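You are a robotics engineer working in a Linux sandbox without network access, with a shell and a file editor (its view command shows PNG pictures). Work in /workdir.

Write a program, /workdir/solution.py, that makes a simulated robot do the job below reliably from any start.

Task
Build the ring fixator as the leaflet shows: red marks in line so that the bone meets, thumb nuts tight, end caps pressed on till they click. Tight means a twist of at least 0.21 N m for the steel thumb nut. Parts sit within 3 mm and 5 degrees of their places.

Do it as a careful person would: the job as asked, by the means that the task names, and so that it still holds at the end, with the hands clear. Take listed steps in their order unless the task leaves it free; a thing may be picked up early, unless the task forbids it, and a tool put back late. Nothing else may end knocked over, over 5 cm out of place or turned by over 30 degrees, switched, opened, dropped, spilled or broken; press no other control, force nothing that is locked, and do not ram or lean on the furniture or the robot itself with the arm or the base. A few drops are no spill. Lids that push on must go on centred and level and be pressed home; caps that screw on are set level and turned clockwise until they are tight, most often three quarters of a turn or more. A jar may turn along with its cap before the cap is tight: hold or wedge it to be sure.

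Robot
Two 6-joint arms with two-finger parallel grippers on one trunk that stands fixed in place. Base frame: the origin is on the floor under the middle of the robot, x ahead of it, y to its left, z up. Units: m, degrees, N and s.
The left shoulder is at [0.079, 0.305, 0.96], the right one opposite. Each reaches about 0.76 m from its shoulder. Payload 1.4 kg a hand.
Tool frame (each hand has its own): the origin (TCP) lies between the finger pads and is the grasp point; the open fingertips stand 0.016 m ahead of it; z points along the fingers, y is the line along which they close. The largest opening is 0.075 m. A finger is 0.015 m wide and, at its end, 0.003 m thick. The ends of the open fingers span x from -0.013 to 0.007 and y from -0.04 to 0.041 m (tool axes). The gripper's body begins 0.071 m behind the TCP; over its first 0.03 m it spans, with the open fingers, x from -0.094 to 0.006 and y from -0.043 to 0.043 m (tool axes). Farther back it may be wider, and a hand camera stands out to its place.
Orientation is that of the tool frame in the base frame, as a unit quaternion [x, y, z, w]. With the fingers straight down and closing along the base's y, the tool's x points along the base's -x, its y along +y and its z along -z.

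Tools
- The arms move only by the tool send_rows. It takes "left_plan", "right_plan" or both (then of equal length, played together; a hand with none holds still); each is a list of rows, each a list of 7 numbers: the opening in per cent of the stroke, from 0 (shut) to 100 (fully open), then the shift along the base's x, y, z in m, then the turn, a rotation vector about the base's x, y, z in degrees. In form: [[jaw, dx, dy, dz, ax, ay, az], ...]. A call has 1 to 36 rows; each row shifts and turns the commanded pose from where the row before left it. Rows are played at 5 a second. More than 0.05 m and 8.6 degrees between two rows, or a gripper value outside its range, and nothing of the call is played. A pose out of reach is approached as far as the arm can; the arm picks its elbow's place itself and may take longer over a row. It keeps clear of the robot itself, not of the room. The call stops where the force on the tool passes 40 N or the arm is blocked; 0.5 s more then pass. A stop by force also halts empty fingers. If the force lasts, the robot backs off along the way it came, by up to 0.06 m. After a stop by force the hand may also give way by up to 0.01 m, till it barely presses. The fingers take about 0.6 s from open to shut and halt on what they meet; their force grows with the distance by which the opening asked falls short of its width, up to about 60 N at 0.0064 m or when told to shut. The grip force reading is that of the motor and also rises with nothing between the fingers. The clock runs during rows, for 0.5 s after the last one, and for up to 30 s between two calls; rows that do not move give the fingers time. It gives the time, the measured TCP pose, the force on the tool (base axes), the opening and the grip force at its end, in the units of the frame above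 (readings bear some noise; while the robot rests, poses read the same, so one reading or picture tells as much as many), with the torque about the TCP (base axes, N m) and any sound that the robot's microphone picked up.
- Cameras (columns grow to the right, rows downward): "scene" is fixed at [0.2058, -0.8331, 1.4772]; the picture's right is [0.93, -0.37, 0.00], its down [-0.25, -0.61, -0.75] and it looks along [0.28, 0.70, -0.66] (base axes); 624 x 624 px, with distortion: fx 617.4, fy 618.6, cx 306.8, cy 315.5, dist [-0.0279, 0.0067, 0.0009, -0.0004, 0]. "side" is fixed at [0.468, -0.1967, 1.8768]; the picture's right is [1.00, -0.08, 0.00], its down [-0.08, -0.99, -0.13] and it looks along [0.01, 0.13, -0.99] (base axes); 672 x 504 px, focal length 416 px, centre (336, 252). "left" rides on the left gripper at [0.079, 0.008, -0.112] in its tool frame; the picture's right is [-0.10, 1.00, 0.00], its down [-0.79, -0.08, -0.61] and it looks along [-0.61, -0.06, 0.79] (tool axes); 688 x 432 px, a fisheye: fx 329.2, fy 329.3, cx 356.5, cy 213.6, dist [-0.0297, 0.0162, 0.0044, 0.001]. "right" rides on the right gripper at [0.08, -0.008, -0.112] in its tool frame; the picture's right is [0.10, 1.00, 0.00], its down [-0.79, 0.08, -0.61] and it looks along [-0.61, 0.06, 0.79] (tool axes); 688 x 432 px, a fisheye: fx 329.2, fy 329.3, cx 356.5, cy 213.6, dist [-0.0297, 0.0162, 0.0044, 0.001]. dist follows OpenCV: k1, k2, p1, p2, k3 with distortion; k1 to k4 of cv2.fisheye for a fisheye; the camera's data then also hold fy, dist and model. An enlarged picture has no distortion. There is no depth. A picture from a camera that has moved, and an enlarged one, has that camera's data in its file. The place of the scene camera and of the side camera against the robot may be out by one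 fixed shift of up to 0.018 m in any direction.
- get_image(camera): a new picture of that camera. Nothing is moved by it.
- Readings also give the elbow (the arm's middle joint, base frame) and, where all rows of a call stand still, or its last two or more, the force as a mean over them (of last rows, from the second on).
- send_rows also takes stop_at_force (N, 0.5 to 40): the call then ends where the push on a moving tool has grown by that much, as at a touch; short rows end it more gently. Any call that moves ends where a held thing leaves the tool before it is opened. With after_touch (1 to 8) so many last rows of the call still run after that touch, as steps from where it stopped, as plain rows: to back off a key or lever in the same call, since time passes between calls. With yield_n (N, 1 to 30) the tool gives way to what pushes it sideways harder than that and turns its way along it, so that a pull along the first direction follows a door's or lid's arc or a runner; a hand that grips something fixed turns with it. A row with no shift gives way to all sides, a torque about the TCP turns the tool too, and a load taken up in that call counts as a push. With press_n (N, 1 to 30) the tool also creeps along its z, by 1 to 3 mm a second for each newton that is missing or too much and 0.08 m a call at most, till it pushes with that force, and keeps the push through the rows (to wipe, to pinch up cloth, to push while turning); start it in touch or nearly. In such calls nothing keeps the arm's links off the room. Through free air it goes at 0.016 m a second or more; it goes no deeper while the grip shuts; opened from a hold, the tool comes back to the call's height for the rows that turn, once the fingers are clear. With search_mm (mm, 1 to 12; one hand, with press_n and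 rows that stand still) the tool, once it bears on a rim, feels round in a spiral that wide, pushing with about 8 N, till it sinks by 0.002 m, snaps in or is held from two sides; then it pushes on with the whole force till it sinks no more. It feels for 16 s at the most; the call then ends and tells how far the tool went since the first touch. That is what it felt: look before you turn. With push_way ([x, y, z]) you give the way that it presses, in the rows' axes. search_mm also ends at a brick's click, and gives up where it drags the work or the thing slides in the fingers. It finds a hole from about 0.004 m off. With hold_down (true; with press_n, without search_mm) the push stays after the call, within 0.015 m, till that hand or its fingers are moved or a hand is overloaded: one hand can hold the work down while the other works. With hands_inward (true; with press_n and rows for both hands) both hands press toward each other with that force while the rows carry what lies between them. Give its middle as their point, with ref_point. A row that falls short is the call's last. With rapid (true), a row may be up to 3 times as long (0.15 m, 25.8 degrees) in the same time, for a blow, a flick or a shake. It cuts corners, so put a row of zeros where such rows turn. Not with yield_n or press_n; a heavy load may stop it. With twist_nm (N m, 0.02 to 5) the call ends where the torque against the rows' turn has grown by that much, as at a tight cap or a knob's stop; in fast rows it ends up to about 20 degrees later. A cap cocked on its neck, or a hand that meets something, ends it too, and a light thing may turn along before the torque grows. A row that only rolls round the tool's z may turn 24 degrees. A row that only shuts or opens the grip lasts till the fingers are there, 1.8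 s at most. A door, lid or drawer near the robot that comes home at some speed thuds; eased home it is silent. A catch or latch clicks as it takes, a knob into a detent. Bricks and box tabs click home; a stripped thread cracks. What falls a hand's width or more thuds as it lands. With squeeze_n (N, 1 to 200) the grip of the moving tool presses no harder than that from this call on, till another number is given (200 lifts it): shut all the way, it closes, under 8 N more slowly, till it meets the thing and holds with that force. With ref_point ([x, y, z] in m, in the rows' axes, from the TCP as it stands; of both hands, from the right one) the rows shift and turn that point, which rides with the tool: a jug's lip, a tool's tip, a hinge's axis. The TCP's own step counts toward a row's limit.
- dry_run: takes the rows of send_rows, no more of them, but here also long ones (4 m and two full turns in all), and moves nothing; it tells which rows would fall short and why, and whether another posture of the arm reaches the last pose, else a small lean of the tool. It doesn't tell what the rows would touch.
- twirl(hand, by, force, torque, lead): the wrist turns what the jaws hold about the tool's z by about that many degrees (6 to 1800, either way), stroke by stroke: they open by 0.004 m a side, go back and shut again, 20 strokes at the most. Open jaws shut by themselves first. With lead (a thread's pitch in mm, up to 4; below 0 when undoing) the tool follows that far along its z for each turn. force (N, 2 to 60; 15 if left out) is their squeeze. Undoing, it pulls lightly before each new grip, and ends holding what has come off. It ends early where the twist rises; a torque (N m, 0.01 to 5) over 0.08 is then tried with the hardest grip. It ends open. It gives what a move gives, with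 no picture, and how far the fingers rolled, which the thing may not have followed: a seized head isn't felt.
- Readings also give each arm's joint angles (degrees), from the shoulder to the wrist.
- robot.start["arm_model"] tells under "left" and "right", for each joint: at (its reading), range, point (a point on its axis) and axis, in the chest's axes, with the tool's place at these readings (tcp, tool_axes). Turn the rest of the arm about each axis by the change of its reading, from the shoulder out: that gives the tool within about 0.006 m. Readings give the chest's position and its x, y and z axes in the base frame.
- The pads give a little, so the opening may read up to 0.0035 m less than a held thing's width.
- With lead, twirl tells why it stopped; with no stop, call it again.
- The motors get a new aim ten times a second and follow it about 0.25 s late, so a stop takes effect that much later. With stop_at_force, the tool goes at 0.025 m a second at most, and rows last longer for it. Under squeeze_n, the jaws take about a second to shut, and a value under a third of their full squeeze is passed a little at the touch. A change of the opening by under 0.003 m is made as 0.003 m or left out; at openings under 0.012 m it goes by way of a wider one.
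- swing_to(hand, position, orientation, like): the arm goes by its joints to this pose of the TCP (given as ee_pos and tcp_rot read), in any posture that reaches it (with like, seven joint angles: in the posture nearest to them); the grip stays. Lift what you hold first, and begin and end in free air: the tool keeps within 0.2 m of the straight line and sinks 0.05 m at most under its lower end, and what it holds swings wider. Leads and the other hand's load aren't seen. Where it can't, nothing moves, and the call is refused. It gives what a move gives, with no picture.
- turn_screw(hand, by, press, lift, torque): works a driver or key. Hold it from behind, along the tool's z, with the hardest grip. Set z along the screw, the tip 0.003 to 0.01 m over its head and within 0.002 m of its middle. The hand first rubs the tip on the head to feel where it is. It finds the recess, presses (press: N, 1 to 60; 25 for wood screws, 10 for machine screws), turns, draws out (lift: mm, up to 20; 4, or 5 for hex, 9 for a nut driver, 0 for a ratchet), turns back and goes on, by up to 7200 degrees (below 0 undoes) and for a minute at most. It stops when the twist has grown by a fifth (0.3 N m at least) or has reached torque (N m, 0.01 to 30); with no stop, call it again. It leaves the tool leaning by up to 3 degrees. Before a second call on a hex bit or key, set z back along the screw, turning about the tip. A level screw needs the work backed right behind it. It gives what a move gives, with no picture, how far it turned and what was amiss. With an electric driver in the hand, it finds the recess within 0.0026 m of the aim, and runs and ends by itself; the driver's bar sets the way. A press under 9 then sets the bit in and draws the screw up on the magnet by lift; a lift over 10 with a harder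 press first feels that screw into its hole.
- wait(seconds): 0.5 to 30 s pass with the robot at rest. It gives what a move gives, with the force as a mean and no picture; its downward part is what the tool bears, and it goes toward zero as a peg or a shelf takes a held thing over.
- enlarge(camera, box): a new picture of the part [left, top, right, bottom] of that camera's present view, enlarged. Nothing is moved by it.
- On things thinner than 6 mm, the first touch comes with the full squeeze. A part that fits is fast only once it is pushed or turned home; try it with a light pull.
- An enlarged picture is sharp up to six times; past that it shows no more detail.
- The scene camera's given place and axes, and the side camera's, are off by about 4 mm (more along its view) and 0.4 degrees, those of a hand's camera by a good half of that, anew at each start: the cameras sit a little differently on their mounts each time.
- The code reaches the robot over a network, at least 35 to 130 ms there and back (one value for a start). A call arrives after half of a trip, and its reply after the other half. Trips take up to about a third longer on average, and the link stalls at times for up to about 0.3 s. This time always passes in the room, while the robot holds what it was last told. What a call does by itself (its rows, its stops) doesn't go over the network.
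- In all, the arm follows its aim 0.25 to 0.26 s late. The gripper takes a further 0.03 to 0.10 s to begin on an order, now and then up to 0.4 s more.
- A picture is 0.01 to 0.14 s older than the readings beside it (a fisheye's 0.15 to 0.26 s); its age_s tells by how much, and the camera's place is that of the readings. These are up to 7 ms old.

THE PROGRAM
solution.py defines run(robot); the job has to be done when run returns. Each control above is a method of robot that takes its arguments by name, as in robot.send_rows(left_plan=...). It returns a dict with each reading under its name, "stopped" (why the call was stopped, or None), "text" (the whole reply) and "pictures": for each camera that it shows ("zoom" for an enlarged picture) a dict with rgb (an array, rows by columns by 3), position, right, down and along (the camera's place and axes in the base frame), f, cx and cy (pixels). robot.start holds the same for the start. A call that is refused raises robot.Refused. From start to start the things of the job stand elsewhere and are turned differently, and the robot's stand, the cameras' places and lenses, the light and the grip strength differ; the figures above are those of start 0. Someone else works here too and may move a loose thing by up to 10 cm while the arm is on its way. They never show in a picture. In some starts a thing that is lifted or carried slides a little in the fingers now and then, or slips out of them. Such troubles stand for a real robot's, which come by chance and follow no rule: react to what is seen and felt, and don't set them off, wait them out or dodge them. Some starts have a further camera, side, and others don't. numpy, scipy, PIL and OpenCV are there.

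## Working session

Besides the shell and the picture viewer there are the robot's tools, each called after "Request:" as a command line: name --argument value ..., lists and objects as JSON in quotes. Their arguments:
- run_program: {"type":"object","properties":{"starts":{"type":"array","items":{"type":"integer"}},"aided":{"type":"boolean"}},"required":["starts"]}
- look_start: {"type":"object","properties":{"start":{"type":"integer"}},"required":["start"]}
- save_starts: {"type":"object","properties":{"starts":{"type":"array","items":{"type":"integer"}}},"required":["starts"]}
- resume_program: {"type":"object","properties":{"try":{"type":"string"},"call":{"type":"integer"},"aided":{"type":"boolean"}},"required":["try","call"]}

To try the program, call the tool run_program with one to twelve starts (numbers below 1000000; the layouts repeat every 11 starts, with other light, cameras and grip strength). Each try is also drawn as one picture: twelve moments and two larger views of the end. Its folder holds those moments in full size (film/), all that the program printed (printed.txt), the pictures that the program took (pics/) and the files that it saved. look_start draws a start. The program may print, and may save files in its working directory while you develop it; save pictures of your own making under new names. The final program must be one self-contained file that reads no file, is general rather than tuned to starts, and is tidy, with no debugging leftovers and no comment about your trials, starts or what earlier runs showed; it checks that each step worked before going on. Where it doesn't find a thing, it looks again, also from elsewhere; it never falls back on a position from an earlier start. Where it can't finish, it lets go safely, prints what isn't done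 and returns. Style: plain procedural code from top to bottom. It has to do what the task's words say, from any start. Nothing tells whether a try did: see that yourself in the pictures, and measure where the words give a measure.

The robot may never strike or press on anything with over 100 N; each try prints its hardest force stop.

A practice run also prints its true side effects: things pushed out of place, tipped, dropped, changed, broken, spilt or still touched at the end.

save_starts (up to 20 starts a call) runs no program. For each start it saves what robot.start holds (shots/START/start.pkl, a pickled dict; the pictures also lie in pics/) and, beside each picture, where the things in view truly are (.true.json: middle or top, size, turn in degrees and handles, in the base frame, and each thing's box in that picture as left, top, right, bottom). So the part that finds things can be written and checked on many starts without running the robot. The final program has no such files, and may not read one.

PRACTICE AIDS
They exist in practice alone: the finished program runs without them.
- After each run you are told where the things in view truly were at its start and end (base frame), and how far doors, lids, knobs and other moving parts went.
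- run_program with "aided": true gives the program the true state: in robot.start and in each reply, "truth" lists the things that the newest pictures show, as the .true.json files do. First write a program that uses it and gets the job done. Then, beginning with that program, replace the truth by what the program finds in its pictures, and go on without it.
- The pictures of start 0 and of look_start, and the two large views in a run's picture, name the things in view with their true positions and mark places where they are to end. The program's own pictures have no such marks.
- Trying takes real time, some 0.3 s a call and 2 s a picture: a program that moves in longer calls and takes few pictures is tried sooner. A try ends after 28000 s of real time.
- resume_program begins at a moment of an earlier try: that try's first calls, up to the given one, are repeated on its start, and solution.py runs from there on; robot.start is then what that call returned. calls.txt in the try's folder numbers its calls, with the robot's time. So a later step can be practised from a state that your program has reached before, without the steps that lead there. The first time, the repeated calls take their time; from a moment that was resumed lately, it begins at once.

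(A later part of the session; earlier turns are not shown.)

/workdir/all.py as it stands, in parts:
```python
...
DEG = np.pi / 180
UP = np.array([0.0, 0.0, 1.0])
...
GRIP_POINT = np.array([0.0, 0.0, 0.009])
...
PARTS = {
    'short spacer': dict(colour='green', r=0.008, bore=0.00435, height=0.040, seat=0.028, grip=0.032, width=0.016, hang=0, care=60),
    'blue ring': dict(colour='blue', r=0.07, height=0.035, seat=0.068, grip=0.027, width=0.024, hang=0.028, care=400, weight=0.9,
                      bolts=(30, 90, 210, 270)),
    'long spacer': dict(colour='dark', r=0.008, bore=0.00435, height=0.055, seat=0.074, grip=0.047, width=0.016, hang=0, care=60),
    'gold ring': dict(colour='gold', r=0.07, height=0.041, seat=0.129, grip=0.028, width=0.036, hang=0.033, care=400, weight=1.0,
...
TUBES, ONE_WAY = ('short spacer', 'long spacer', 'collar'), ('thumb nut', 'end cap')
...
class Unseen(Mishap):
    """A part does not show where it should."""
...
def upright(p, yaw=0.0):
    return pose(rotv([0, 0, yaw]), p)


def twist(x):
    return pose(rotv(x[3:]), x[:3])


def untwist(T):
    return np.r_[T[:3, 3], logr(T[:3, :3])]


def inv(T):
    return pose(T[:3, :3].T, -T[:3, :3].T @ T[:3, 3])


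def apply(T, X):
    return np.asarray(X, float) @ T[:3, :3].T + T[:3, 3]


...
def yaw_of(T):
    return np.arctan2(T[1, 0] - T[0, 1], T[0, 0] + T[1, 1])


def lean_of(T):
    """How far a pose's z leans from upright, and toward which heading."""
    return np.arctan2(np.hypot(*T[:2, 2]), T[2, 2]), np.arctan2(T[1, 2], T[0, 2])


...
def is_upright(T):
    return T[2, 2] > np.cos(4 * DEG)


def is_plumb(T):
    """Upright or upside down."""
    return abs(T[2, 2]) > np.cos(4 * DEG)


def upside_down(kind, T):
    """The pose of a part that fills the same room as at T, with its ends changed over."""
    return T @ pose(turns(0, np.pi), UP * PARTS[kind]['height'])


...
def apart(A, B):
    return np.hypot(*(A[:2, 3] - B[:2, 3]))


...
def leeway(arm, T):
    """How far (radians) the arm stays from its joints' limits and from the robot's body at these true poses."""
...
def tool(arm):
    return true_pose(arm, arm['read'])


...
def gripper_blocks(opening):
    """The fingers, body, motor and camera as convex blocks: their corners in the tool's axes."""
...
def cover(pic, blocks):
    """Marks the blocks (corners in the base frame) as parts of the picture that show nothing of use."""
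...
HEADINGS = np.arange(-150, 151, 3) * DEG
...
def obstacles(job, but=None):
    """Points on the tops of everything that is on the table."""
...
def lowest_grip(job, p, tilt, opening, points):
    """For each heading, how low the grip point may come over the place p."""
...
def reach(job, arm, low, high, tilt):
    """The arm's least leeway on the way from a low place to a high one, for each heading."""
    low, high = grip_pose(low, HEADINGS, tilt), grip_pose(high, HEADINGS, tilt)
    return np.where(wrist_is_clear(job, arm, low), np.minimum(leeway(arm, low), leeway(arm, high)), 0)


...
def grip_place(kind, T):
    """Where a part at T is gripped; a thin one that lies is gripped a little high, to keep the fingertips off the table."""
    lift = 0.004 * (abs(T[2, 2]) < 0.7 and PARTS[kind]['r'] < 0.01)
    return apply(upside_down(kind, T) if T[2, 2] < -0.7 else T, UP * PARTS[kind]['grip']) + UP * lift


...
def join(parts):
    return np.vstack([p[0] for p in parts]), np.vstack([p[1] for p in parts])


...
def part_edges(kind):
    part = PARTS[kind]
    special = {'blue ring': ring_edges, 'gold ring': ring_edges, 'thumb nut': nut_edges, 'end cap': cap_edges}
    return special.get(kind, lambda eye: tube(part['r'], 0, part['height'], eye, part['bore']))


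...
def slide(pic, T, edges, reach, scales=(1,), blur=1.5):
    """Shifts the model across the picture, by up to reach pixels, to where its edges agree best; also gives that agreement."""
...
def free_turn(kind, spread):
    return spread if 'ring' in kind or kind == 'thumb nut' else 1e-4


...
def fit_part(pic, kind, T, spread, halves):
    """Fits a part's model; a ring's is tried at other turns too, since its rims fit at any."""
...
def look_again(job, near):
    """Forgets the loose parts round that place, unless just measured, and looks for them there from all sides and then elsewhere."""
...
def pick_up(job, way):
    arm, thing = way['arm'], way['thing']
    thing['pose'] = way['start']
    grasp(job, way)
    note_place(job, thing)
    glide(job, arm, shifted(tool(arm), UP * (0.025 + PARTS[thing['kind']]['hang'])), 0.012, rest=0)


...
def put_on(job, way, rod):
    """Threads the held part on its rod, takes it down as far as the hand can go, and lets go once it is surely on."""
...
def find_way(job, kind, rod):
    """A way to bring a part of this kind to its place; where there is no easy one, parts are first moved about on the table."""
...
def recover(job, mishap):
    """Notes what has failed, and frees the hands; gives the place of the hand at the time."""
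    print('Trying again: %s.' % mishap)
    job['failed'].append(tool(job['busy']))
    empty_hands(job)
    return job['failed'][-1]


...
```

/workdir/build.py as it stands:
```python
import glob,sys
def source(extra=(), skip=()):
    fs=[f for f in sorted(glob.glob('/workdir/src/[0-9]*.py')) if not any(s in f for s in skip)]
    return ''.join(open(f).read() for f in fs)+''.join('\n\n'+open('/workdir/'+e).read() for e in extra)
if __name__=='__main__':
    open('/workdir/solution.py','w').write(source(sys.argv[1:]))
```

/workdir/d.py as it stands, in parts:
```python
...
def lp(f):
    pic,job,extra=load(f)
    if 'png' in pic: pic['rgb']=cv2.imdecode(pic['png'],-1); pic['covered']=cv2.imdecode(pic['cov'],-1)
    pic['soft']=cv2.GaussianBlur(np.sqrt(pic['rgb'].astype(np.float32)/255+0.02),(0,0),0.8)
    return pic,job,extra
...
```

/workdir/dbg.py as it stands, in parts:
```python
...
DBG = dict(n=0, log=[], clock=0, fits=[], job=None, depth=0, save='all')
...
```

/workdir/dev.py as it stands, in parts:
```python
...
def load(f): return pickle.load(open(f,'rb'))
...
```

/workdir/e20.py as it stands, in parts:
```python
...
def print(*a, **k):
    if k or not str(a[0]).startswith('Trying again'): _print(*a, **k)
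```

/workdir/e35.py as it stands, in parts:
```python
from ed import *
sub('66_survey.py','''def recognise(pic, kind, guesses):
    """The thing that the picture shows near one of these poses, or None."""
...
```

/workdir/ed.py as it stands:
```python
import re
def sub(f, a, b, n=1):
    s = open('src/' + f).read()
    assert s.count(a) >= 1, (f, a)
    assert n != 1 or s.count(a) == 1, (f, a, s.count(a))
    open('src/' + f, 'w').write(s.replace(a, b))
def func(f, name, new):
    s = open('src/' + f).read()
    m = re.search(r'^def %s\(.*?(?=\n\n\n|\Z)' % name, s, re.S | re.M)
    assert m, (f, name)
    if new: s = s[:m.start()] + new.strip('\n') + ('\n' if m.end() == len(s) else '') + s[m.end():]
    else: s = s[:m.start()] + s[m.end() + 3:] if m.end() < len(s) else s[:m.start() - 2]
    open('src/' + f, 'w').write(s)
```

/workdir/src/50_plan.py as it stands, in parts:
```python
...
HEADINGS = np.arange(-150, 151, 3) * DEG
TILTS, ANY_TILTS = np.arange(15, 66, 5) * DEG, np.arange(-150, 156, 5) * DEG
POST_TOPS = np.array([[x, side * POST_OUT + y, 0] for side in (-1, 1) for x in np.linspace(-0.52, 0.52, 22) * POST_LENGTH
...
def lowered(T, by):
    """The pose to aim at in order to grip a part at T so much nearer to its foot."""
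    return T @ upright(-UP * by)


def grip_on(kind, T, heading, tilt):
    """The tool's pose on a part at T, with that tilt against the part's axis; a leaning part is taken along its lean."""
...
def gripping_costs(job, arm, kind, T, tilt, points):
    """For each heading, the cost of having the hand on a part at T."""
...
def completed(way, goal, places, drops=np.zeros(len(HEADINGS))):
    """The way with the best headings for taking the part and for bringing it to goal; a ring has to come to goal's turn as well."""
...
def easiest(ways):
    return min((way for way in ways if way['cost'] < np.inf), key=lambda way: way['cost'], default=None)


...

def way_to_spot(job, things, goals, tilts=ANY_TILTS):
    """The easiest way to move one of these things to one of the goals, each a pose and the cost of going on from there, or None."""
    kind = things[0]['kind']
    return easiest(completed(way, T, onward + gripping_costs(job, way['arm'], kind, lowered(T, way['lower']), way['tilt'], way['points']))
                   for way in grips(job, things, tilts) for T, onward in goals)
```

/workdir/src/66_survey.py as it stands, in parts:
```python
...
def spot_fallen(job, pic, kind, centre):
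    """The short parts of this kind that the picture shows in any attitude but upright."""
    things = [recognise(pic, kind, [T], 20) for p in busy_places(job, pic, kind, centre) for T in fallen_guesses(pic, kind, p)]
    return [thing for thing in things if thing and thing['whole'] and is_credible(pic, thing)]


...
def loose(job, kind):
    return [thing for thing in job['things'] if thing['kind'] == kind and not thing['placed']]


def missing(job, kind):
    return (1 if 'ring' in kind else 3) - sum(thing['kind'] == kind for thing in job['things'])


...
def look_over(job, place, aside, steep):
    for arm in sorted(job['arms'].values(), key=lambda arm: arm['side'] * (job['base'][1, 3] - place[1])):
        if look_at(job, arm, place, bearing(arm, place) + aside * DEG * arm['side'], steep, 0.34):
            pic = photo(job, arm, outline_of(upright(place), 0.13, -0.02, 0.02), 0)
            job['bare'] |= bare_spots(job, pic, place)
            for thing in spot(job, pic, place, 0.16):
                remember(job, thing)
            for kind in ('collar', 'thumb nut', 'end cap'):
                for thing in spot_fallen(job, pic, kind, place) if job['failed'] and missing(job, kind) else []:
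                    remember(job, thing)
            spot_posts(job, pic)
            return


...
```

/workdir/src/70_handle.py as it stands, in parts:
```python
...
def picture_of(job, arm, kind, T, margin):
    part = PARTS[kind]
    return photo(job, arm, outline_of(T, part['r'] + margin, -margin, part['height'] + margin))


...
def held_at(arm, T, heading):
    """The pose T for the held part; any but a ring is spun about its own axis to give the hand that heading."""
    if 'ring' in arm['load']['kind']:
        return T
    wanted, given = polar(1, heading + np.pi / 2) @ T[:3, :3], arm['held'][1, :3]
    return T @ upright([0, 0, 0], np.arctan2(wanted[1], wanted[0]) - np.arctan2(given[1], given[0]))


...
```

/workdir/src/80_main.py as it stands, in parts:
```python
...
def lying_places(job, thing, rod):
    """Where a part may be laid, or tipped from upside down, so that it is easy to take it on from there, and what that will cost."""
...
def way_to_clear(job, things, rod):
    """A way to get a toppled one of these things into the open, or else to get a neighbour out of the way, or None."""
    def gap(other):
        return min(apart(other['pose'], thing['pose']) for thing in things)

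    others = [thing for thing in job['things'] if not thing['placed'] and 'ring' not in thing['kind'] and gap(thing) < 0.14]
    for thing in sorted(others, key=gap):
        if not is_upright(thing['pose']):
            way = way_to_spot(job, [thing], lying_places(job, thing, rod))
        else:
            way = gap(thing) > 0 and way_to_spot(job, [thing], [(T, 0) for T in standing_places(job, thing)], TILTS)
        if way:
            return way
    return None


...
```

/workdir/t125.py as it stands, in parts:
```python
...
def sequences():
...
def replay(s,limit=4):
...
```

View /workdir/tmp/m.png

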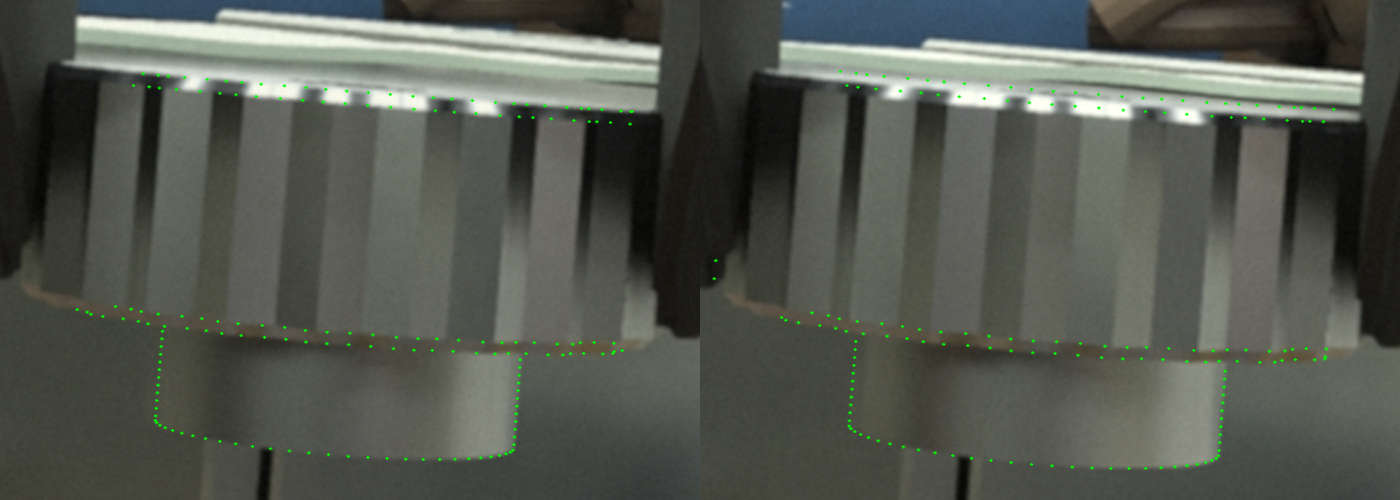

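```bash
cd /workdir && python3 - <<'E'
from ed import *
func('70_handle.py','check_hold','''def hold_fits(pic, kind, held):
    """Fits of a held part, as it may have turned between the pads: after sliding far, a little, or not at all."""
    for pitch, roll in sorted(itertools.product(range(-16, 17, 4), range(-9, 10, 3) if 'ring' in kind else [0]), key=np.linalg.norm):
        T = pic['tool'] @ upright(GRIP_POINT) @ twist([0, 0, 0, 0, pitch * DEG, roll * DEG]) @ upright(-GRIP_POINT) @ held
        spread = [0.002] * 3 + [0.03, 0.03, free_turn(kind, 0.05)]
        for span in (0.09, 0.02):
            slid, _ = slide(pic, T, part_edges(kind), int(pic['f'] * span), (0.98, 0.99, 1, 1.01, 1.02))
            yield fit_part(pic, kind, slid, spread, (8, 8, 5, 3, 2, 2))
        yield fit_part(pic, kind, T, spread, (3, 2, 2))


def check_hold(job, arm):
    """Measures how the part sits in the fingers; it has to be midway between them, and is likelier to have stayed than to have slid."""
    kind, held = arm['load']['kind'], arm['held']
    pic, grip = picture_of(job, arm, kind, tool(arm) @ held, 0.009), UP * PARTS[kind]['grip']
    pic['covered'][:] = 0
    cover(pic, [apply(pic['tool'], b) for b in gripper_blocks(arm['opening'] - 0.003)[:-1]])
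    best = None, 0.55
    for T, share in hold_fits(pic, kind, held):
        T = inv(pic['tool']) @ T
        if abs(apply(T, grip)[1]) < 0.004:
            slid, turned = np.linalg.norm(apply(T, grip) - apply(held, grip)), np.linalg.norm(T[:3, 2] - held[:3, 2])
            best = max(best, (T, share - 0.2 * turned - np.clip(30 * (slid - 0.003), 0, 0.08)), key=lambda found: found[1])
            if share > (0.8 if 'ring' in kind else 0.88):
                break
    if best[0] is None:
        raise Unseen('the %s does not show in the fingers' % kind)
    arm['held'] = best[0]
''')
E
cat > t128.py <<'E'
from t125 import *
import sys
S=sequences()[int(sys.argv[1])::2]; N=0; ys=[]
for s in S:
    for n,ok,pic,a,b,old,t in replay(s,2):
        kind=s['kind']; mid=lambda H,z=PARTS[kind]['grip']: apply(H,UP*z)*1000; N+=1; ys.append(mid(b)[1])
        if not ok or np.linalg.norm(mid(b,0)-mid(old,0))>1.5 or t>3 or abs(ys[-1])>2.5:
            print(s['run'][5:],n,kind,s['tilt'],ok,'prior',mid(a).round(1),'new',mid(b).round(1),'old',mid(old).round(1),'foot d',(mid(b,0)-mid(old,0)).round(1),'%.1fs'%t,flush=True)
print(N,np.percentile(np.abs(ys),[50,90,99,100]))
E
(OMP_NUM_THREADS=1 python3 t128.py 0 > tmp/a.txt & OMP_NUM_THREADS=1 python3 t128.py 1 > tmp/b.txt; wait); cat tmp/a.txt tmp/b.txt | sort
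```

```text
033_start89 225 long spacer 35 True prior [-0.5 -0.2  9.7] new [-0.3 -0.1  9.4] old [0.5 0.  8.3] foot d [-1.4 -0.2  1.5] 0.1s
033_start89 303 long spacer 35 True prior [-1.   0.1  8.7] new [-1.8 -0.  10. ] old [-1.2  0.   9.2] foot d [-1.9 -0.2  1.7] 0.4s
033_start90 284 long spacer 40 True prior [0.5 0.3 7.9] new [-1.2  0.3 10.2] old [0.5 0.4 7.9] foot d [-2.1 -0.5  2.6] 0.1s
039_start107 259 long spacer 35 True prior [-1.4 -0.   7.9] new [-1.2 -0.3  9.5] old [-1.2 -0.1  7.4] foot d [-0.9 -0.2  2.7] 0.1s
039_start107 736 thumb nut 50 True prior [-0.  -0.   9.4] new [1.7 0.2 8.7] old [-0.  -0.   9.4] foot d [ 1.7  0.1 -0.6] 0.1s
039_start111 182 long spacer 35 True prior [-0.3 -0.3 10. ] new [-0.5 -0.3 10.2] old [-3.5 -0.6 11.8] foot d [-1.2 -0.2  1.7] 0.4s
039_start111 218 long spacer 35 True prior [-1.6 -0.2 10.6] new [-1.3 -0.2 10.2] old [-2.1 -0.2 11.3] foot d [ 1.1  0.1 -1.3] 0.4s
041_start105 111 short spacer 40 True prior [0.7 0.8 7.6] new [0.5 0.9 9.5] old [0.7 0.8 7.4] foot d [-1.2 -0.1  2.9] 0.4s
041_start105 211 long spacer 35 True prior [0.4 0.8 8. ] new [-0.5  0.8  9.3] old [0.4 0.8 8. ] foot d [-1.5 -0.   1.7] 0.4s
041_start106 933 thumb nut 55 True prior [ 0.7 -0.   9. ] new [ 0.4 -0.7  9.2] old [ 3.5 -1.   4.4] foot d [-3.   0.3  4.7] 0.1s
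041_start106 937 thumb nut 55 True prior [ 0.4 -0.7  9.2] new [ 0.5 -0.7  9.1] old [ 3.4 -0.9  3.6] foot d [-2.6  0.1  5. ] 0.1s
041_start109 652 thumb nut 65 True prior [-0.1 -0.   9.8] new [-1.7 -0.6 13.9] old [9.6 0.2 9.6] foot d [-10.5  -0.2   2.6] 0.3s
041_start109 656 thumb nut 65 True prior [-1.7 -0.6 13.9] new [-1.8 -0.6 14.2] old [9.6 0.2 9.6] foot d [-10.6  -0.2   2.9] 0.1s
041_start110 438 collar 55 True prior [-3.1 -0.  12.8] new [-4.5  0.3 11.3] old [-4.7  0.2 14. ] foot d [-0.7  0.1 -1.3] 0.2s
041_start110 857 thumb nut 55 True prior [-0.2  0.   8.9] new [-2.1  0.1  8.5] old [-10.3   2.3   3.7] foot d [ 8.3 -2.3  4.8] 0.1s
041_start110 983 thumb nut 55 True prior [0.1 0.  9.2] new [-1.9  0.   8.9] old [0.1 0.  9.2] foot d [-2.1  0.  -0.2] 0.1s
041_start111 184 long spacer 35 True prior [-0.6 -0.2 10.8] new [-0.8 -0.2 11.1] old [-3.4 -0.4 11.6] foot d [-1.2 -0.2  2.3] 0.4s
041_start111 410 collar 55 True prior [-2.   0.  11.9] new [-0.5  1.   8.4] old [-2.2  1.   9.3] foot d [ 2.4 -0.3 -1.9] 0.4s
044_start132 352 collar 60 True prior [-1.6 -0.  13. ] new [-2.9 -0.8 12.6] old [ 6.2 -3.1 14.6] foot d [-9.2  2.2 -2.1] 0.1s
044_start132 356 collar 60 True prior [-2.9 -0.8 12.6] new [-2.9 -1.2 12.5] old [  3.9 -16.1  13.5] foot d [-6.3 14.9 -1.8] 0.1s
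646 [0.5711 1.154  1.6304 1.7396]
653 [0.5048 1.1222 1.6464 1.7988]
```

```bash
cd /workdir && sed -i 's/if abs(apply(T, grip)\[1\]) < 0.004:/if abs(apply(T, grip)[1]) < 0.003:/' src/70_handle.py && grep -n "way_to_clear None" runs/044_start131/trace.txt | head -3 && cat > t129.py <<'E'
from d import *
for f in ('runs/044_start130/p_0359_spot.pkl',sorted(glob.glob('runs/044_start131/p_*_spot.pkl'))[-3]):
    pic,job,ex=lp(f)
    for t in job['things']:
        if t['kind']=='end cap' and not is_plumb(t['pose']):
            T=t['pose']; print(f,T[:3,3],np.array(lean_of(T))/DEG, 'base',job['base'][:2,3],[p[:2,3] for p in job['stands']],[yaw_of(p)/DEG for p in job['posts']])
            p=grip_place('end cap',T); pts=obstacles(job,t)
            for arm in job['arms'].values():
              for tilt in (-20,0,20,40,50,60,65):
                r=reach(job,arm,p,p+UP*0.04,tilt*DEG)>0; fr=lowest_grip(job,p,tilt*DEG,0.028,pts)<=p[2]
                if r.any(): print(arm['hand'][0],'%3d'%tilt,''.join('#' if a and b else 'r' if a else '.' if b else ' ' for a,b in zip(r,fr)))
print('     ',''.join('|' if round(h/DEG)%30==0 else ' ' for h in HEADINGS))
E
python3 t129.py
```

```text
158:[293 636s] >> way_to_clear None
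165:[305 679s] >> way_to_clear None
174:[309 697s] >> way_to_clear None
runs/044_start130/p_0359_spot.pkl [ 0.6281 -0.342   0.7509] [92.4027 95.2774] base [ 0.5389 -0.0039] [array([0.5544, 0.1955]), array([ 0.5334, -0.239 ])] [np.float64(178.7956863331448), np.float64(-3.22644476457256)]
r -20 .......######.........................................................................###rr          
r  20 ...................................##############################....................................
r  40 .........................#################################################...........................
r  50 ......................   rrrrrrrrrrr######rrrrrrr###########rrrrrrrrr#rrrr   ........................
r  60                          rrrrrrrrrrrrrrrrrrrrrrrrrrrrrrrrrrrrrrrrrrrrrrrrr                           
r  65                          rrrrrrrrrrrrrrrrrrrrrrrrrrrrrrrrrrrrrrrrrrrrrrrrr                           
      |         |         |         |         |         |         |         |         |         |         |
```

```bash
cd /workdir && grep -n "lower" src/*.py dbg.py e25.py | grep -v "lowers them" | cut -c1-200
```

```text
src/50_plan.py:109:def lowered(T, by):
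src/50_plan.py:149:        kind, points, poses, lowers = thing['kind'], obstacles(job, thing), [thing['pose']], [0]
src/50_plan.py:152:            lowers += [PARTS[kind]['grip'] - PARTS[kind]['height'] / 2] * ('spacer' in kind)
src/50_plan.py:153:        for T, lower, arm, tilt in itertools.product(poses, lowers, job['arms'].values(), tilts):
src/50_plan.py:154:            picks = gripping_costs(job, arm, kind, lowered(T, lower), tilt, points) + 200 * lower
src/50_plan.py:156:                yield dict(thing=thing, start=T, lower=lower, arm=arm, tilt=tilt, picks=picks, points=points)
src/50_plan.py:177:                   for way in grips(job, things, TILTS) if not way['lower'])
src/50_plan.py:183:    return easiest(completed(way, T, onward + gripping_costs(job, way['arm'], kind, lowered(T, way['lower']), way['tilt'], way['points']))
src/70_handle.py:76:        costs = gripping_costs(job, way['arm'], kind, lowered(T, way['lower']), way['tilt'], obstacles(job, thing))
src/70_handle.py:85:        return grip_on(kind, lowered(thing['pose'], way['lower']), way['pick'], way['tilt'])
src/70_handle.py:102:    held[1, 3] -= apply(held, UP * (part['grip'] - way['lower']))[1]
src/80_main.py:160:    grasp(job, dict(arm=arm, thing=thing, pick=heading, tilt=tilt, lower=0), EASE + 0.002)
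```

```bash
cd /workdir && python3 - <<'E'
from ed import *
func('50_plan.py','lowered','''def aimed(kind, T, lower, skew):
    """The pose to aim at in order to grip a part at T so much nearer to its foot, and so far askew to the way it lies."""
    T = T @ upright(-UP * lower)
    p = grip_place(kind, T)
    return upright(p, skew) @ upright(-p) @ T
''')
func('50_plan.py','grips','''def grips(job, things, tilts, askew=False):
    """All ways of getting hold of one of these things; a lying tube may be taken by either end, a spacer also by its middle."""
    for thing in things:
        kind, points, poses, offsets = thing['kind'], obstacles(job, thing), [thing['pose']], [(0, 0)]
        middle = PARTS[kind]['grip'] - PARTS[kind]['height'] / 2
        if kind in TUBES and not is_upright(thing['pose']):
            poses.append(upside_down(kind, thing['pose']))
            offsets += [(middle, 0)] * ('spacer' in kind)
        if askew:
            offsets = [(middle, skew) for skew in SKEWS]
        for T, offset, arm, tilt in itertools.product(poses, offsets, job['arms'].values(), tilts):
            picks = gripping_costs(job, arm, kind, aimed(kind, T, *offset), tilt, points) + np.abs(offset) @ [200, 60]
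            if picks.min() < np.inf:
                yield dict(thing=thing, start=T, offset=offset, arm=arm, tilt=tilt, picks=picks, points=points)
''')
sub('50_plan.py',"if not way['lower'])","if not any(way['offset']))")
func('50_plan.py','way_to_spot','''def way_to_spot(job, things, goals, tilts=ANY_TILTS, askew=False):
    """The easiest way to move one of these things to one of the goals, each a pose and the cost of going on from there, or None."""
    kind = things[0]['kind']
    return easiest(completed(way, T, onward + gripping_costs(job, way['arm'], kind, aimed(kind, T, *way['offset']), way['tilt'], way['points']))
                   for way in grips(job, things, tilts, askew) for T, onward in goals)
''')
sub('70_handle.py',"lowered(T, way['lower'])","aimed(kind, T, *way['offset'])")
sub('70_handle.py',"lowered(thing['pose'], way['lower'])","aimed(kind, thing['pose'], *way['offset'])")
sub('70_handle.py',"part['grip'] - way['lower']","part['grip'] - way['offset'][0]")
sub('80_main.py',"lower=0)","offset=(0, 0))")
sub('80_main.py',"""            way = way_to_spot(job, [thing], lying_places(job, thing, rod))
""","""            places = lying_places(job, thing, rod)
            way = way_to_spot(job, [thing], places) or gap(thing) == 0 and way_to_spot(job, [thing], places, askew=True)
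""")
E
sed -n 150,166p runs/044_start131/trace.txt | cut -c1-200
cat > t129.py <<'E'
from d import *
for f in ('runs/044_start130/p_0359_spot.pkl','runs/044_start131/p_0305_spot.pkl'):
    pic,job,ex=lp(f)
    for t in job['things']:
        if t['kind']=='end cap' and not is_plumb(t['pose']):
            T=t['pose']; print(f,T[:3,3],np.array(lean_of(T))/DEG, 'base',job['base'][:2,3],[p[:2,3] for p in job['stands']],[yaw_of(p)/DEG for p in job['posts']])
            p=grip_place('end cap',T); pts=obstacles(job,t)
            for arm in job['arms'].values():
              for tilt in (-20,0,20,30,40,50,60,65):
                r=reach(job,arm,p,p+UP*0.04,tilt*DEG)>0; fr=lowest_grip(job,p,tilt*DEG,0.028,pts)<=p[2]
                if r.any(): print(arm['hand'][0],'%3d'%tilt,''.join('#' if a and b else 'r' if a else '.' if b else ' ' for a,b in zip(r,fr)))
            t0=time.time(); w=way_to_clear(job,[t],0); print(time.time()-t0, w and (w['thing']['kind'],w['arm']['hand'],w['offset'],w['tilt']/DEG,w['pick']/DEG,w['place']/DEG,w['cost'],w['goal'][:3,3],np.array(lean_of(w['goal']))/DEG))
            if w:
                G=grip_on('end cap',aimed('end cap',w['start'],*w['offset']),w['pick'],w['tilt']); arm=dict(w['arm'],held=inv(G)@w['start'],load=t)
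                P=held_at(arm,w['goal'],w['place'])@inv(arm['held']); Q=grip_on('end cap',aimed('end cap',w['goal'],*w['offset']),w['place'],w['tilt'])
                print(untwist(inv(P)@Q), leeway(arm,G)/DEG, leeway(arm,P)/DEG)
print('     ',''.join('|' if round(h/DEG)%30==0 else ' ' for h in HEADINGS))
E
python3 t129.py
```

```text
[287 605s] fallen end cap [(0.88, [0.483, -0.261, 0.753], [0.0, 0.0])]
[289 616s] spot [ 0.5893 -0.2398  0.7596] [('end cap', 0.99), ('end cap', 0.98), ('collar', 0.9), ('collar', 0.9), ('thumb nut', 0.87), ('thumb nut', 0.84)]
[289 616s] fallen end cap []
[291 627s] spot [ 0.5893 -0.2398  0.7596] [('end cap', 0.98), ('end cap', 0.98), ('collar', 0.91), ('collar', 0.9), ('thumb nut', 0.9), ('thumb nut', 0.84)]
[291 627s] fallen end cap []
[293 636s] spot [ 0.6    -0.2024  0.7596] [('end cap', 0.98), ('end cap', 0.98), ('collar', 0.9), ('collar', 0.89), ('thumb nut', 0.88), ('thumb nut', 0.87), ('end cap', 0.77)]
[293 636s] surveyed True [('long spacer', [0.482, 0.582, 0.748]), ('long spacer', [0.538, 0.587, 0.748]), ('short spacer', [0.478, 0.638, 0.748]), ('short spacer', [0.533, 0.643, 0.748]), ('long space
[293 636s] >> way_to_stand None
[293 636s] >> way_to_clear None
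[296 653s] spot [0.38   0.36   0.7596] []
[299 665s] spot [0.38   0.18   0.7596] []
[301 669s] spot [0.38   0.     0.7596] []
[303 673s] spot [ 0.38   -0.18    0.7596] [('end cap', 0.97), ('end cap', 0.95), ('thumb nut', 0.92)]
[305 679s] spot [ 0.38   -0.36    0.7596] [('end cap', 0.97), ('end cap', 0.96), ('thumb nut', 0.86)]
[305 679s] >> way_to_stand None
[305 679s] >> way_to_clear None
[305 679s] !! Mishap in find_way: no hand can bring the end cap to its place
runs/044_start130/p_0359_spot.pkl [ 0.6281 -0.342   0.7509] [92.4027 95.2774] base [ 0.5389 -0.0039] [array([0.5544, 0.1955]), array([ 0.5334, -0.239 ])] [np.float64(178.7956863331448), np.float64(-3.22644476457256)]
r -20 .......######.........................................................................###rr          
r  20 ...................................##############################....................................
r  30 ...........................#############################################.............................
r  40 .........................#################################################...........................
r  50 ......................   rrrrrrrrrrr######rrrrrrr###########rrrrrrrrr#rrrr   ........................
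r  60                          rrrrrrrrrrrrrrrrrrrrrrrrrrrrrrrrrrrrrrrrrrrrrrrrr                           
r  65                          rrrrrrrrrrrrrrrrrrrrrrrrrrrrrrrrrrrrrrrrrrrrrrrrr                           Traceback (most recent call last):
  File "/workdir/t129.py", line 12, in <module>
    t0=time.time(); w=way_to_clear(job,[t],0); print(time.time()-t0, w and (w['thing']['kind'],w['arm']['hand'],w['offset'],w['tilt']/DEG,w['pick']/DEG,w['place']/DEG,w['cost'],w['goal'][:3,3],np.array(lean_of(w['goal']))/DEG))
                      ~~~~~~~~~~~~^^^^^^^^^^^
  File "all.py", line 1871, in way_to_clear
    way = way_to_spot(job, [thing], places) or gap(thing) == 0 and way_to_spot(job, [thing], places, askew=True)
                                                                   ~~~~~~~~~~~^^^^^^^^^^^^^^^^^^^^^^^^^^^^^^^^^^
  File "all.py", line 741, in way_to_spot
    return easiest(completed(way, T, onward + gripping_costs(job, way['arm'], kind, aimed(kind, T, *way['offset']), way['tilt'], way['points']))
                   for way in grips(job, things, tilts, askew) for T, onward in goals)
  File "all.py", line 728, in easiest
    return min((way for way in ways if way['cost'] < np.inf), key=lambda way: way['cost'], default=None)
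  File "all.py", line 728, in <genexpr>
    return min((way for way in ways if way['cost'] < np.inf), key=lambda way: way['cost'], default=None)
                               ^^^^
  File "all.py", line 742, in <genexpr>
    for way in grips(job, things, tilts, askew) for T, onward in goals)
               ~~~~~^^^^^^^^^^^^^^^^^^^^^^^^^^^
  File "all.py", line 710, in grips
    offsets = [(middle, skew) for skew in SKEWS]
                                          ^^^^^
NameError: name 'SKEWS' is not defined
```

```bash
cd /workdir && python3 - <<'E'
from ed import *
sub('50_plan.py',"TILTS, ANY_TILTS = np.arange(15, 66, 5) * DEG, np.arange(-150, 156, 5) * DEG","TILTS, ANY_TILTS, SKEWS = np.arange(15, 66, 5) * DEG, np.arange(-150, 156, 5) * DEG, np.array([-30, -20, -10, 10, 20, 30]) * DEG")
E
sed -i "s/if t\['kind'\]=='end cap' and not is_plumb(t\['pose'\]):/if t['kind']=='end cap' and t['pose'][0,3]>0.62:/" t129.py; python3 t129.py
```

```text
runs/044_start130/p_0359_spot.pkl [ 0.6281 -0.342   0.7509] [92.4027 95.2774] base [ 0.5389 -0.0039] [array([0.5544, 0.1955]), array([ 0.5334, -0.239 ])] [np.float64(178.7956863331448), np.float64(-3.22644476457256)]
r -20 .......######.........................................................................###rr          
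r  20 ...................................##############################....................................
r  30 ...........................#############################################.............................
r  40 .........................#################################################...........................
r  50 ......................   rrrrrrrrrrr######rrrrrrr###########rrrrrrrrr#rrrr   ........................
r  60                          rrrrrrrrrrrrrrrrrrrrrrrrrrrrrrrrrrrrrrrrrrrrrrrrr                           
r  65                          rrrrrrrrrrrrrrrrrrrrrrrrrrrrrrrrrrrrrrrrrrrrrrrrr                           
4.354264497756958 ('end cap', 'right', (0.0055, np.float64(0.3490658503988659)), np.float64(-55.0), np.float64(-66.0), np.float64(-69.0), np.float64(18.241740677186247), array([ 0.4  , -0.288,  0.745]), array([90., 90.]))
[ 0.0002 -0.     -0.0001 -0.0002 -0.0027 -0.0003] 28.677300376383336 35.346311913701804
runs/044_start131/p_0305_spot.pkl [ 0.6685 -0.0335  0.7518] [  87.5248 -115.1058] base [0.5384 0.1976] [array([0.4494, 0.3952]), array([0.5271, 0.0079])] [np.float64(143.74895937245378), np.float64(-6.877569728173246)]
l  50 ..............................       rrrr###...        ............         .........................
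l  60                              rrrrrrrrrrrrrrrrrrrrrrr                                                 
l  65                            rrrrrrrrrrrrrrrrrrrrrrrrrrr                                               
r  40 .....................................................###########.....................................
r  50 ..............................           ...###rrrrrrrr############rrrrr    .........................
r  60                                          rrrrrrrrrrrrrrrrrrrrrrrrrrrrrrrrrrr                         
r  65                                         rrrrrrrrrrrrrrrrrrrrrrrrrrrrrrrrrrrrr                        
2.534238338470459 ('end cap', 'right', (0.0055, np.float64(-0.17453292519943295)), np.float64(-40.0), np.float64(54.0), np.float64(81.0), np.float64(9.651223929231534), array([0.4   , 0.248 , 0.7466]), array([ 90., -90.]))
[-0.0001  0.      0.0001  0.0001  0.0007  0.0001] 15.832135095295909 40.437327478065825
      |         |         |         |         |         |         |         |         |         |         |
```

```bash
cd /workdir && python3 - <<'E'
from ed import *
sub('66_survey.py',"""                for thing in spot_fallen(job, pic, kind, place) if job['failed'] and missing(job, kind) else []:
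""","""                in_doubt = missing(job, kind) or any(thing['share'] < 0.7 for thing in loose(job, kind))
                for thing in spot_fallen(job, pic, kind, place) if job['failed'] and in_doubt else []:
""")
E
cat e25.py; cat e35.py; sed -n 199,204p runs/044_start132/calls.txt | cut -c1-200;  awk -F'[][ ]' '$2>=195 && $2<=202' runs/044_start132/trace.txt | cut -c1-150; awk -F'[][ ]' '$2>=130 && $2<=138' runs/044_start127/trace.txt | cut -c1-150
```

```text
RNG = np.random.default_rng(); T0 = time.time(); DROPS = dict(left=0, armed=False, keep=[])
class Done(Exception): pass
class Dropper:
    def __init__(s, robot): s._r = robot; s.start = robot.start; s.Refused = robot.Refused
    def __getattr__(s, name):
        f = getattr(s._r, name)
        def call(**kw):
            if time.time() - T0 > 3300: raise Done()
            if name == 'send_rows' and DROPS['armed']:
                key = [k for k in kw if k.endswith('_plan')][0]; rows = kw[key]
                if rows[0][0] == 0 and len(rows) > 6:
                    i = int(RNG.integers(0, int(0.6 * len(rows)))); DROPS['armed'] = False
                    kw[key] = [[55 if i <= k < i + 2 else 0] + r[1:] for k, r in enumerate(rows)]
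                    say('DROP at row', i, 'of', len(rows))
            return f(**kw)
        return call
_put_on, _loose, _fallen = put_on, loose, spot_fallen
def put_on(job, way, rod):
    say('READY', way['thing']['kind'], 'real %.0f' % (time.time() - T0))
    if DROPS['left']:
        DROPS['left'] -= 1; DROPS['armed'] = True
        DROPS['keep'] = [t['pose'].copy() for t in _loose(job, way['thing']['kind']) if t is not way['thing']]
    _put_on(job, way, rod)
def loose(job, kind):
    return [t for t in _loose(job, kind) if all(apart(t['pose'], T) > 0.008 for T in DROPS['keep'])]
def spot_fallen(job, pic, kind, centre):
    r = _fallen(job, pic, kind, centre); fresh(); seen = []
    for t in sorted(r, key=lambda t: -t['share']):
        if all(apart(t['pose'], u['pose']) > 0.015 for u in seen): seen.append(t)
    say('fallen', kind, [(round(float(t['share']), 2), middle_of(kind, t['pose']).round(3).tolist(), (np.array(lean_of(t['pose'])) / DEG).round().tolist()) for t in seen])
    return r
def build(job, steps):
    job['robot'] = Dropper(job['robot'])
    try:
        for arm in job['arms'].values(): calibrate(job, arm)
        survey(job, tool(job['arms']['right'])[:3, 3]); checkpoint(job, 'short_spacer0')
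        for kind, rod, n in (('blue ring', None, 0), ('gold ring', None, 0), ('thumb nut', 0, 3), ('collar', 1, 1), ('end cap', 2, 1), ('thumb nut', 1, 3)):
            DROPS.update(left=n, keep=[]); say('STEP', kind)
            try:
                if rod is None:
                    way = find_way(job, kind, rod); pick_up(job, way); put_on(job, way, rod)
                else: way, z = bring(job, kind, rod)
                way['thing'].update(placed=True, rod=rod, pose=seat_of(job, kind, rod))
            except (Unfinished, Mishap) as e:
                say('LOST', kind, e); DROPS['armed'] = False; empty_hands(job)
                if missing(job, kind): job['things'].append(dict(kind=kind, placed=True, rod=rod, pose=seat_of(job, kind, rod), share=1, fast=True))
            save_log()
    except Done: say('TIME')
    job['robot'] = job['robot']._r
_print = print
def print(*a, **k):
    if k or not str(a[0]).startswith('Trying again'): _print(*a, **k)
def inspect(job, arm, kind, rod, heading):
    return 0.0 if DROPS.get('on') and not DROPS.update(on=False) else None
_put = put_on
def put_on(job, way, rod):
    DROPS['on'] = False; _put(job, way, rod); DROPS['on'] = rod is not None
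from ed import *
sub('66_survey.py','''def recognise(pic, kind, guesses):
    """The thing that the picture shows near one of these poses, or None."""
    lying = guesses[0][2, 2] < 0.5
    T, share = match(pic, kind, guesses, 12, 0.004 if lying else 0.002)
''','''def recognise(pic, kind, guesses, pixels=12):
    """The thing that the picture shows near one of these poses, or None."""
    lying = guesses[0][2, 2] < 0.5
    T, share = match(pic, kind, guesses, pixels, 0.004 if lying else 0.002)
''')
sub('66_survey.py','''def bare_spots(''','''def spot_on_edge(job, pic, kind, centre):
    """Steel parts that stand like wheels. They are tried where edges run all ways, and count only if an end face shows."""
    part, cell, things = PARTS[kind], 0.001, []
    rest = dict(pic, covered=pic['covered'].copy())
    cover(rest, [block for thing in job['things'] for block in blocks_of(thing['kind'], thing['pose'])])
    X, view, seen = face_view(rest, upright(np.r_[centre[:2], job['table'] + 0.7 * TRAY_T + part['r']]), 0.16, cell)
    field = edge_field(view, 0.02) * cv2.erode(np.uint8(seen), np.ones((5, 5)))[..., None]
    means = cv2.GaussianBlur(np.dstack([field, np.linalg.norm(field, axis=2)]), (0, 0), 0.7 * part['r'] / cell)
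    for peak, a in itertools.product(best_places(means[..., 2] - np.linalg.norm(means[..., :2], axis=2), 0.25, 7), np.arange(12) * np.pi / 12):
        thing = recognise(pic, kind, [on_side(kind, X[peak], a)], 20)
        if thing and thing['whole'] and abs(thing['pose'][:3, 2] @ unit(X[peak] - pic['pose'][:3, 3])) > 0.15:
            things.append(thing)
    return [thing for thing in things if thing['share'] > 0.57]


def bare_spots(''')
sub('66_survey.py','''        guesses.append([leaning(X[peak], np.pi / 2, a) @ upright(-UP * part['height'] / 2) for a in likely])''','''        guesses.append([on_side(kind, X[peak], a) for a in likely])''')
sub('66_survey.py','''                remember(job, thing)
            return
''','''                remember(job, thing)
            for kind in ('collar', 'thumb nut'):
                for thing in spot_on_edge(job, pic, kind, place) if job['failed'] and missing(job, kind) else []:
                    remember(job, thing)
            return
''')
sub('10_geom.py','''def apart(''','''def on_side(kind, middle, toward, lean=np.pi / 2):
    return leaning(middle, lean, toward) @ upright(-UP * PARTS[kind]['height'] / 2)


def apart(''')
sub('80_main.py','''        lying, tipped = (leaning(spot[:3, 3] + UP * z, lean * DEG, a) @ upright(-UP * part['height'] / 2)
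                         for z, lean in ((part['r'], 90), (part['r'] + 0.002, 110)))
''','''        lying, tipped = (on_side(kind, spot[:3, 3] + UP * (part['r'] + z), a, lean * DEG) for z, lean in ((0, 90), (0.002, 100)))
''')
199 387.4 s enlarge
200 392.8 s send_rows
201 392.9 s enlarge
202 405.5 s send_rows
203 405.6 s enlarge
204 411.4 s send_rows
[197 384s] >> look_again
[199 387s] spot [ 0.3602 -0.2866  0.7611] [('thumb nut', 0.87), ('collar', 0.86)]
[201 393s] spot [ 0.3602 -0.2866  0.7611] [('thumb nut', 0.83)]
[201 393s] surveyed True [('end cap', [0.473, -0.536, 0.749]), ('thumb nut', [0.483, -0.487, 0.749]), ('long spacer', [0.545, 0.263, 0.749]), ('long s
[201 393s] >> way_to_stand None
[201 393s] >> way_to_clear thumb nut right lean 180 tilt 145 pick -81 place 60 drop 0 cost -3.9 goal [0.396 0.114 0.758] lean 100
[201 393s] pick thumb nut right [ 0.3799 -0.1922  0.7641] tilt/pick/place/drop/cost [145. -81.  60.   0.  -4.]
[132 226s] >> look_again
[135 234s] spot [ 0.4029 -0.1431  0.7581] [('end cap', 0.98), ('thumb nut', 0.95), ('end cap', 0.95), ('collar', 0.91), ('end cap', 0.91), ('collar', 
[137 241s] spot [ 0.4029 -0.1431  0.7581] [('end cap', 0.96), ('end cap', 0.96), ('end cap', 0.95), ('collar', 0.93), ('thumb nut', 0.87), ('thumb nut
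[137 241s] surveyed True [('collar', [0.523, -0.16, 0.746]), ('end cap', [0.471, -0.243, 0.746]), ('thumb nut', [0.497, -0.201, 0.746]), ('long spacer
[137 241s] >> way_to_stand None
[137 241s] >> way_to_clear thumb nut right lean 180 tilt 150 pick -66 place 90 drop 0 cost -2.8 goal [0.36  0.193 0.755] lean 100
[137 241s] pick thumb nut right [ 0.5001 -0.0888  0.7611] tilt/pick/place/drop/cost [150. -66.  90.   0.  -3.]
```

```bash
cd /workdir && cat > e26.py <<'E'
CASES = {241: ('044_start127', 137, 'thumb nut', 0, (0.5, -0.087)), 812: ('044_start130', 356, 'end cap', 2, (0.628, -0.34))}
def main(robot):
    run_, n, kind, rod, xy = CASES[min(CASES, key=lambda c: abs(c - robot.start['clock']))]
    _, job, _ = pickle.load(open('/workdir/runs/%s/p_%04d_spot.pkl' % (run_, n), 'rb'))
    job['robot'] = robot; DBG['n'] = n; DBG['job'] = job
    for a in job['arms'].values(): a['lens'] = dict(a['lens'], rgb=np.zeros((432, 688, 3), np.uint8))
    here = upright(np.r_[xy, 0.75]); _loose = loose
    keep_ = [t['pose'].copy() for t in loose(job, kind) if apart(t['pose'], here) > 0.03]
    globals()['loose'] = lambda job, k: [t for t in _loose(job, k) if all(apart(t['pose'], T) > 0.01 for T in keep_)]
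    look_again(job, here)
    for _ in range(3):
        try:
            way = find_way(job, kind, rod); pick_up(job, way); put_on(job, way, rod); print('on'); break
        except Mishap as m:
            recover(job, m); look_again(job, job['site'])
E
python3 build.py dbg.py e26.py
```

```text
(no output)
```

Request:
resume_program --try "044_start127" --call 137

```text
start 127: the program ran to its end; ended at 368 s after 58 calls; force stops 0; side effects: none; picture: runs/045_start127/film.png
truly, at the start (base frame, m): fixator base middle [0.483, 0.25, 0.826], turned -90.0 degrees; blue fixator ring middle [0.504, 0.447, 0.788], turned -9.0 degrees; gold fixator ring middle [0.525, 0.068, 0.786], turned -176.0 degrees; long spacer middle [0.512, 0.584, 0.775], turned -81.0 degrees; short spacer middle [0.503, 0.638, 0.768], turned -81.0 degrees; steel collar middle [0.414, -0.101, 0.752], turned -122.0 degrees; long spacer middle [0.566, 0.593, 0.775], turned -81.0 degrees; short spacer middle [0.557, 0.647, 0.768], turned -81.0 degrees; steel collar middle [0.461, -0.13, 0.752], turned -122.0 degrees; long spacer middle [0.621, 0.602, 0.775], turned -81.0 degrees; short spacer middle [0.612, 0.656, 0.768], turned -81.0 degrees; steel collar middle [0.508, -0.159, 0.752], turned -122.0 degrees; steel thumb nut middle [0.388, -0.143, 0.755], turned -122.0 degrees; end cap middle [0.361, -0.185, 0.756], turned -122.0 degrees; steel thumb nut middle [0.435, -0.172, 0.755], turned -122.0 degrees; end cap middle [0.408, -0.215, 0.756], turned -122.0 degrees
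truly, at the end (base frame, m): fixator base middle [0.483, 0.25, 0.826], turned -90.0 degrees; blue fixator ring middle [0.484, 0.251, 0.815], turned -90.0 degrees; gold fixator ring middle [0.484, 0.249, 0.872], turned -90.0 degrees; long spacer middle [0.512, 0.584, 0.775], turned -81.0 degrees; short spacer middle [0.503, 0.638, 0.768], turned -81.0 degrees; steel collar middle [0.414, -0.101, 0.752], turned -122.0 degrees; long spacer middle [0.566, 0.593, 0.775], turned -81.0 degrees; short spacer middle [0.557, 0.647, 0.768], turned -81.0 degrees; steel collar middle [0.461, -0.13, 0.752], turned -122.0 degrees; long spacer middle [0.621, 0.602, 0.775], turned -81.0 degrees; short spacer middle [0.612, 0.656, 0.768], turned -81.0 degrees; steel collar middle [0.508, -0.159, 0.752], turned -122.0 degrees; steel thumb nut middle [0.543, 0.25, 0.897], turned 75.0 degrees; end cap middle [0.361, -0.185, 0.756], turned -122.0 degrees; steel thumb nut middle [0.435, -0.172, 0.755], turned -122.0 degrees; end cap middle [0.408, -0.215, 0.756], turned -122.0 degrees
Trying again: the thumb nut has been shifted.
on
calls 195 clock 367.9
```

```bash
cd /workdir; grep -v surveyed runs/045_start127/trace.txt | cut -c1-170
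```

```text
[137 0s] >> look_again
[139 243s] spot [ 0.5    -0.087   0.7581] [('collar', 0.94), ('collar', 0.92), ('collar', 0.9), ('thumb nut', 0.87), ('thumb nut', 0.84), ('thumb nut', 0.83)]
[141 248s] spot [ 0.5    -0.087   0.7581] [('collar', 0.91), ('collar', 0.89), ('collar', 0.87), ('thumb nut', 0.86), ('thumb nut', 0.79), ('thumb nut', 0.76)]
[141 248s] >> way_to_stand None
[141 248s] >> way_to_clear thumb nut right lean 180 tilt 150 pick -75 place 90 drop 0 cost -3.1 goal [0.36  0.193 0.755] lean 100
[141 248s] pick thumb nut right [ 0.5028 -0.0877  0.7611] tilt/pick/place/drop/cost [150. -75.  90.   0.  -3.]
[143 259s]  locate 0.74 [ 4.6  1.4 -8.1] colour 1.00
[143 259s] !! Mishap in grasp: the thumb nut has been shifted
[143 259s] >> recover
[143 259s] >> empty_hands
[143 259s] >> look_again
[145 264s] spot [ 0.5028 -0.0877  0.7581] [('collar', 0.94), ('collar', 0.92), ('collar', 0.89), ('thumb nut', 0.86), ('thumb nut', 0.83), ('thumb nut', 0.82)]
[147 269s] spot [ 0.5028 -0.0877  0.7581] [('collar', 0.91), ('collar', 0.87), ('collar', 0.84), ('thumb nut', 0.83), ('thumb nut', 0.81), ('thumb nut', 0.76)]
[147 269s] >> way_to_stand None
[147 269s] >> way_to_clear thumb nut left lean 179 tilt -135 pick -48 place 90 drop 0 cost -2.6 goal [0.36  0.207 0.755] lean 100
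[147 269s] pick thumb nut left [ 0.5074 -0.0863  0.7533] tilt/pick/place/drop/cost [-135.  -48.   90.    0.   -3.]
[150 287s]  locate 0.91 [-1.4  2.2  2.2] colour 0.92
[153 292s]  locate 0.83 [-0.8 -1.4 -0. ] colour 0.83
[155 295s]  picked F [-1.9  1.4 -0.5] Tq [-0.03 -0.06  0.01] op 25.9
[155 295s] >> set_down
[157 302s]  hold 0.84 [ 0.8 -0.6  0.4] mm [0.8 0.1 1.3] deg op 25.9
[163 313s]  slid [-1.  -1.2 -0.3] of 4.0 F [-1.   0.9  4.6] Tq [-0.03 -0.01 -0.02] op 25.9
[166 317s] pick thumb nut left [0.359  0.2062 0.7551] tilt/pick/place/drop/cost [ 65. -90.   0.   0.  -2.]
[169 326s]  locate 0.89 [ 4.6  2.9 -0.7] colour 1.00
[173 333s]  locate 0.86 [-0.  -0.5 -0.9] colour 0.75
[175 336s]  picked F [ 1.8 -1.2 -1.6] Tq [0.   0.01 0.03] op 25.9
[177 342s]  hold 0.9 [-0.3  1.3 -0. ] mm [0.4 0.2 0.5] deg op 25.9
[181 348s]  hold 0.88 [-0.1 -0.1  0. ] mm [-0. -0.  0.] deg op 25.9
[182 348s]  frame 0.85 [ 0.8 -1.5 -2.4]
[185 353s]  hold 0.83 [0.1 0.  0. ] mm [-0. -0. -0.] deg op 25.9
[186 353s]  frame 0.78 [ 0.8 -1.8 -2.8]
[186 353s]  lined up [-0.1 -0.3  4.4] mm [-0.1  0.  -0.4] deg
[188 358s]  hole True rubs 1 [-1.9  0.2 -8.4]
[192 364s]  slid [ -1.3   0.8 -21.2] of 23.0 F [-0.1  0.4  2.9] Tq [0.   0.02 0.  ] op 25.9
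```

Request:
resume_program --try "044_start130" --call 356

```text
start 130: the program ran to its end; ended at 951 s after 62 calls; force stops 0; side effects: none; picture: runs/046_start130/film.png
truly, at the start (base frame, m): fixator base middle [0.533, 0.0, 0.826], turned -90.0 degrees; blue fixator ring middle [0.548, 0.2, 0.788], turned -35.0 degrees; gold fixator ring middle [0.529, -0.235, 0.786], turned -165.0 degrees; long spacer middle [0.46, 0.368, 0.775], turned -93.0 degrees; short spacer middle [0.463, 0.423, 0.768], turned -93.0 degrees; steel collar middle [0.498, -0.377, 0.752], turned -83.0 degrees; long spacer middle [0.514, 0.365, 0.775], turned -93.0 degrees; short spacer middle [0.517, 0.42, 0.768], turned -93.0 degrees; steel collar middle [0.552, -0.371, 0.752], turned -83.0 degrees; long spacer middle [0.569, 0.362, 0.775], turned -93.0 degrees; short spacer middle [0.572, 0.417, 0.768], turned -93.0 degrees; steel collar middle [0.607, -0.364, 0.752], turned -83.0 degrees; steel thumb nut middle [0.503, -0.427, 0.755], turned -83.0 degrees; end cap middle [0.509, -0.477, 0.756], turned -83.0 degrees; steel thumb nut middle [0.558, -0.42, 0.755], turned -83.0 degrees; end cap middle [0.564, -0.47, 0.756], turned -83.0 degrees
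truly, at the end (base frame, m): 
Trying again: the end cap has been shifted.
on
calls 418 clock 951.3
```

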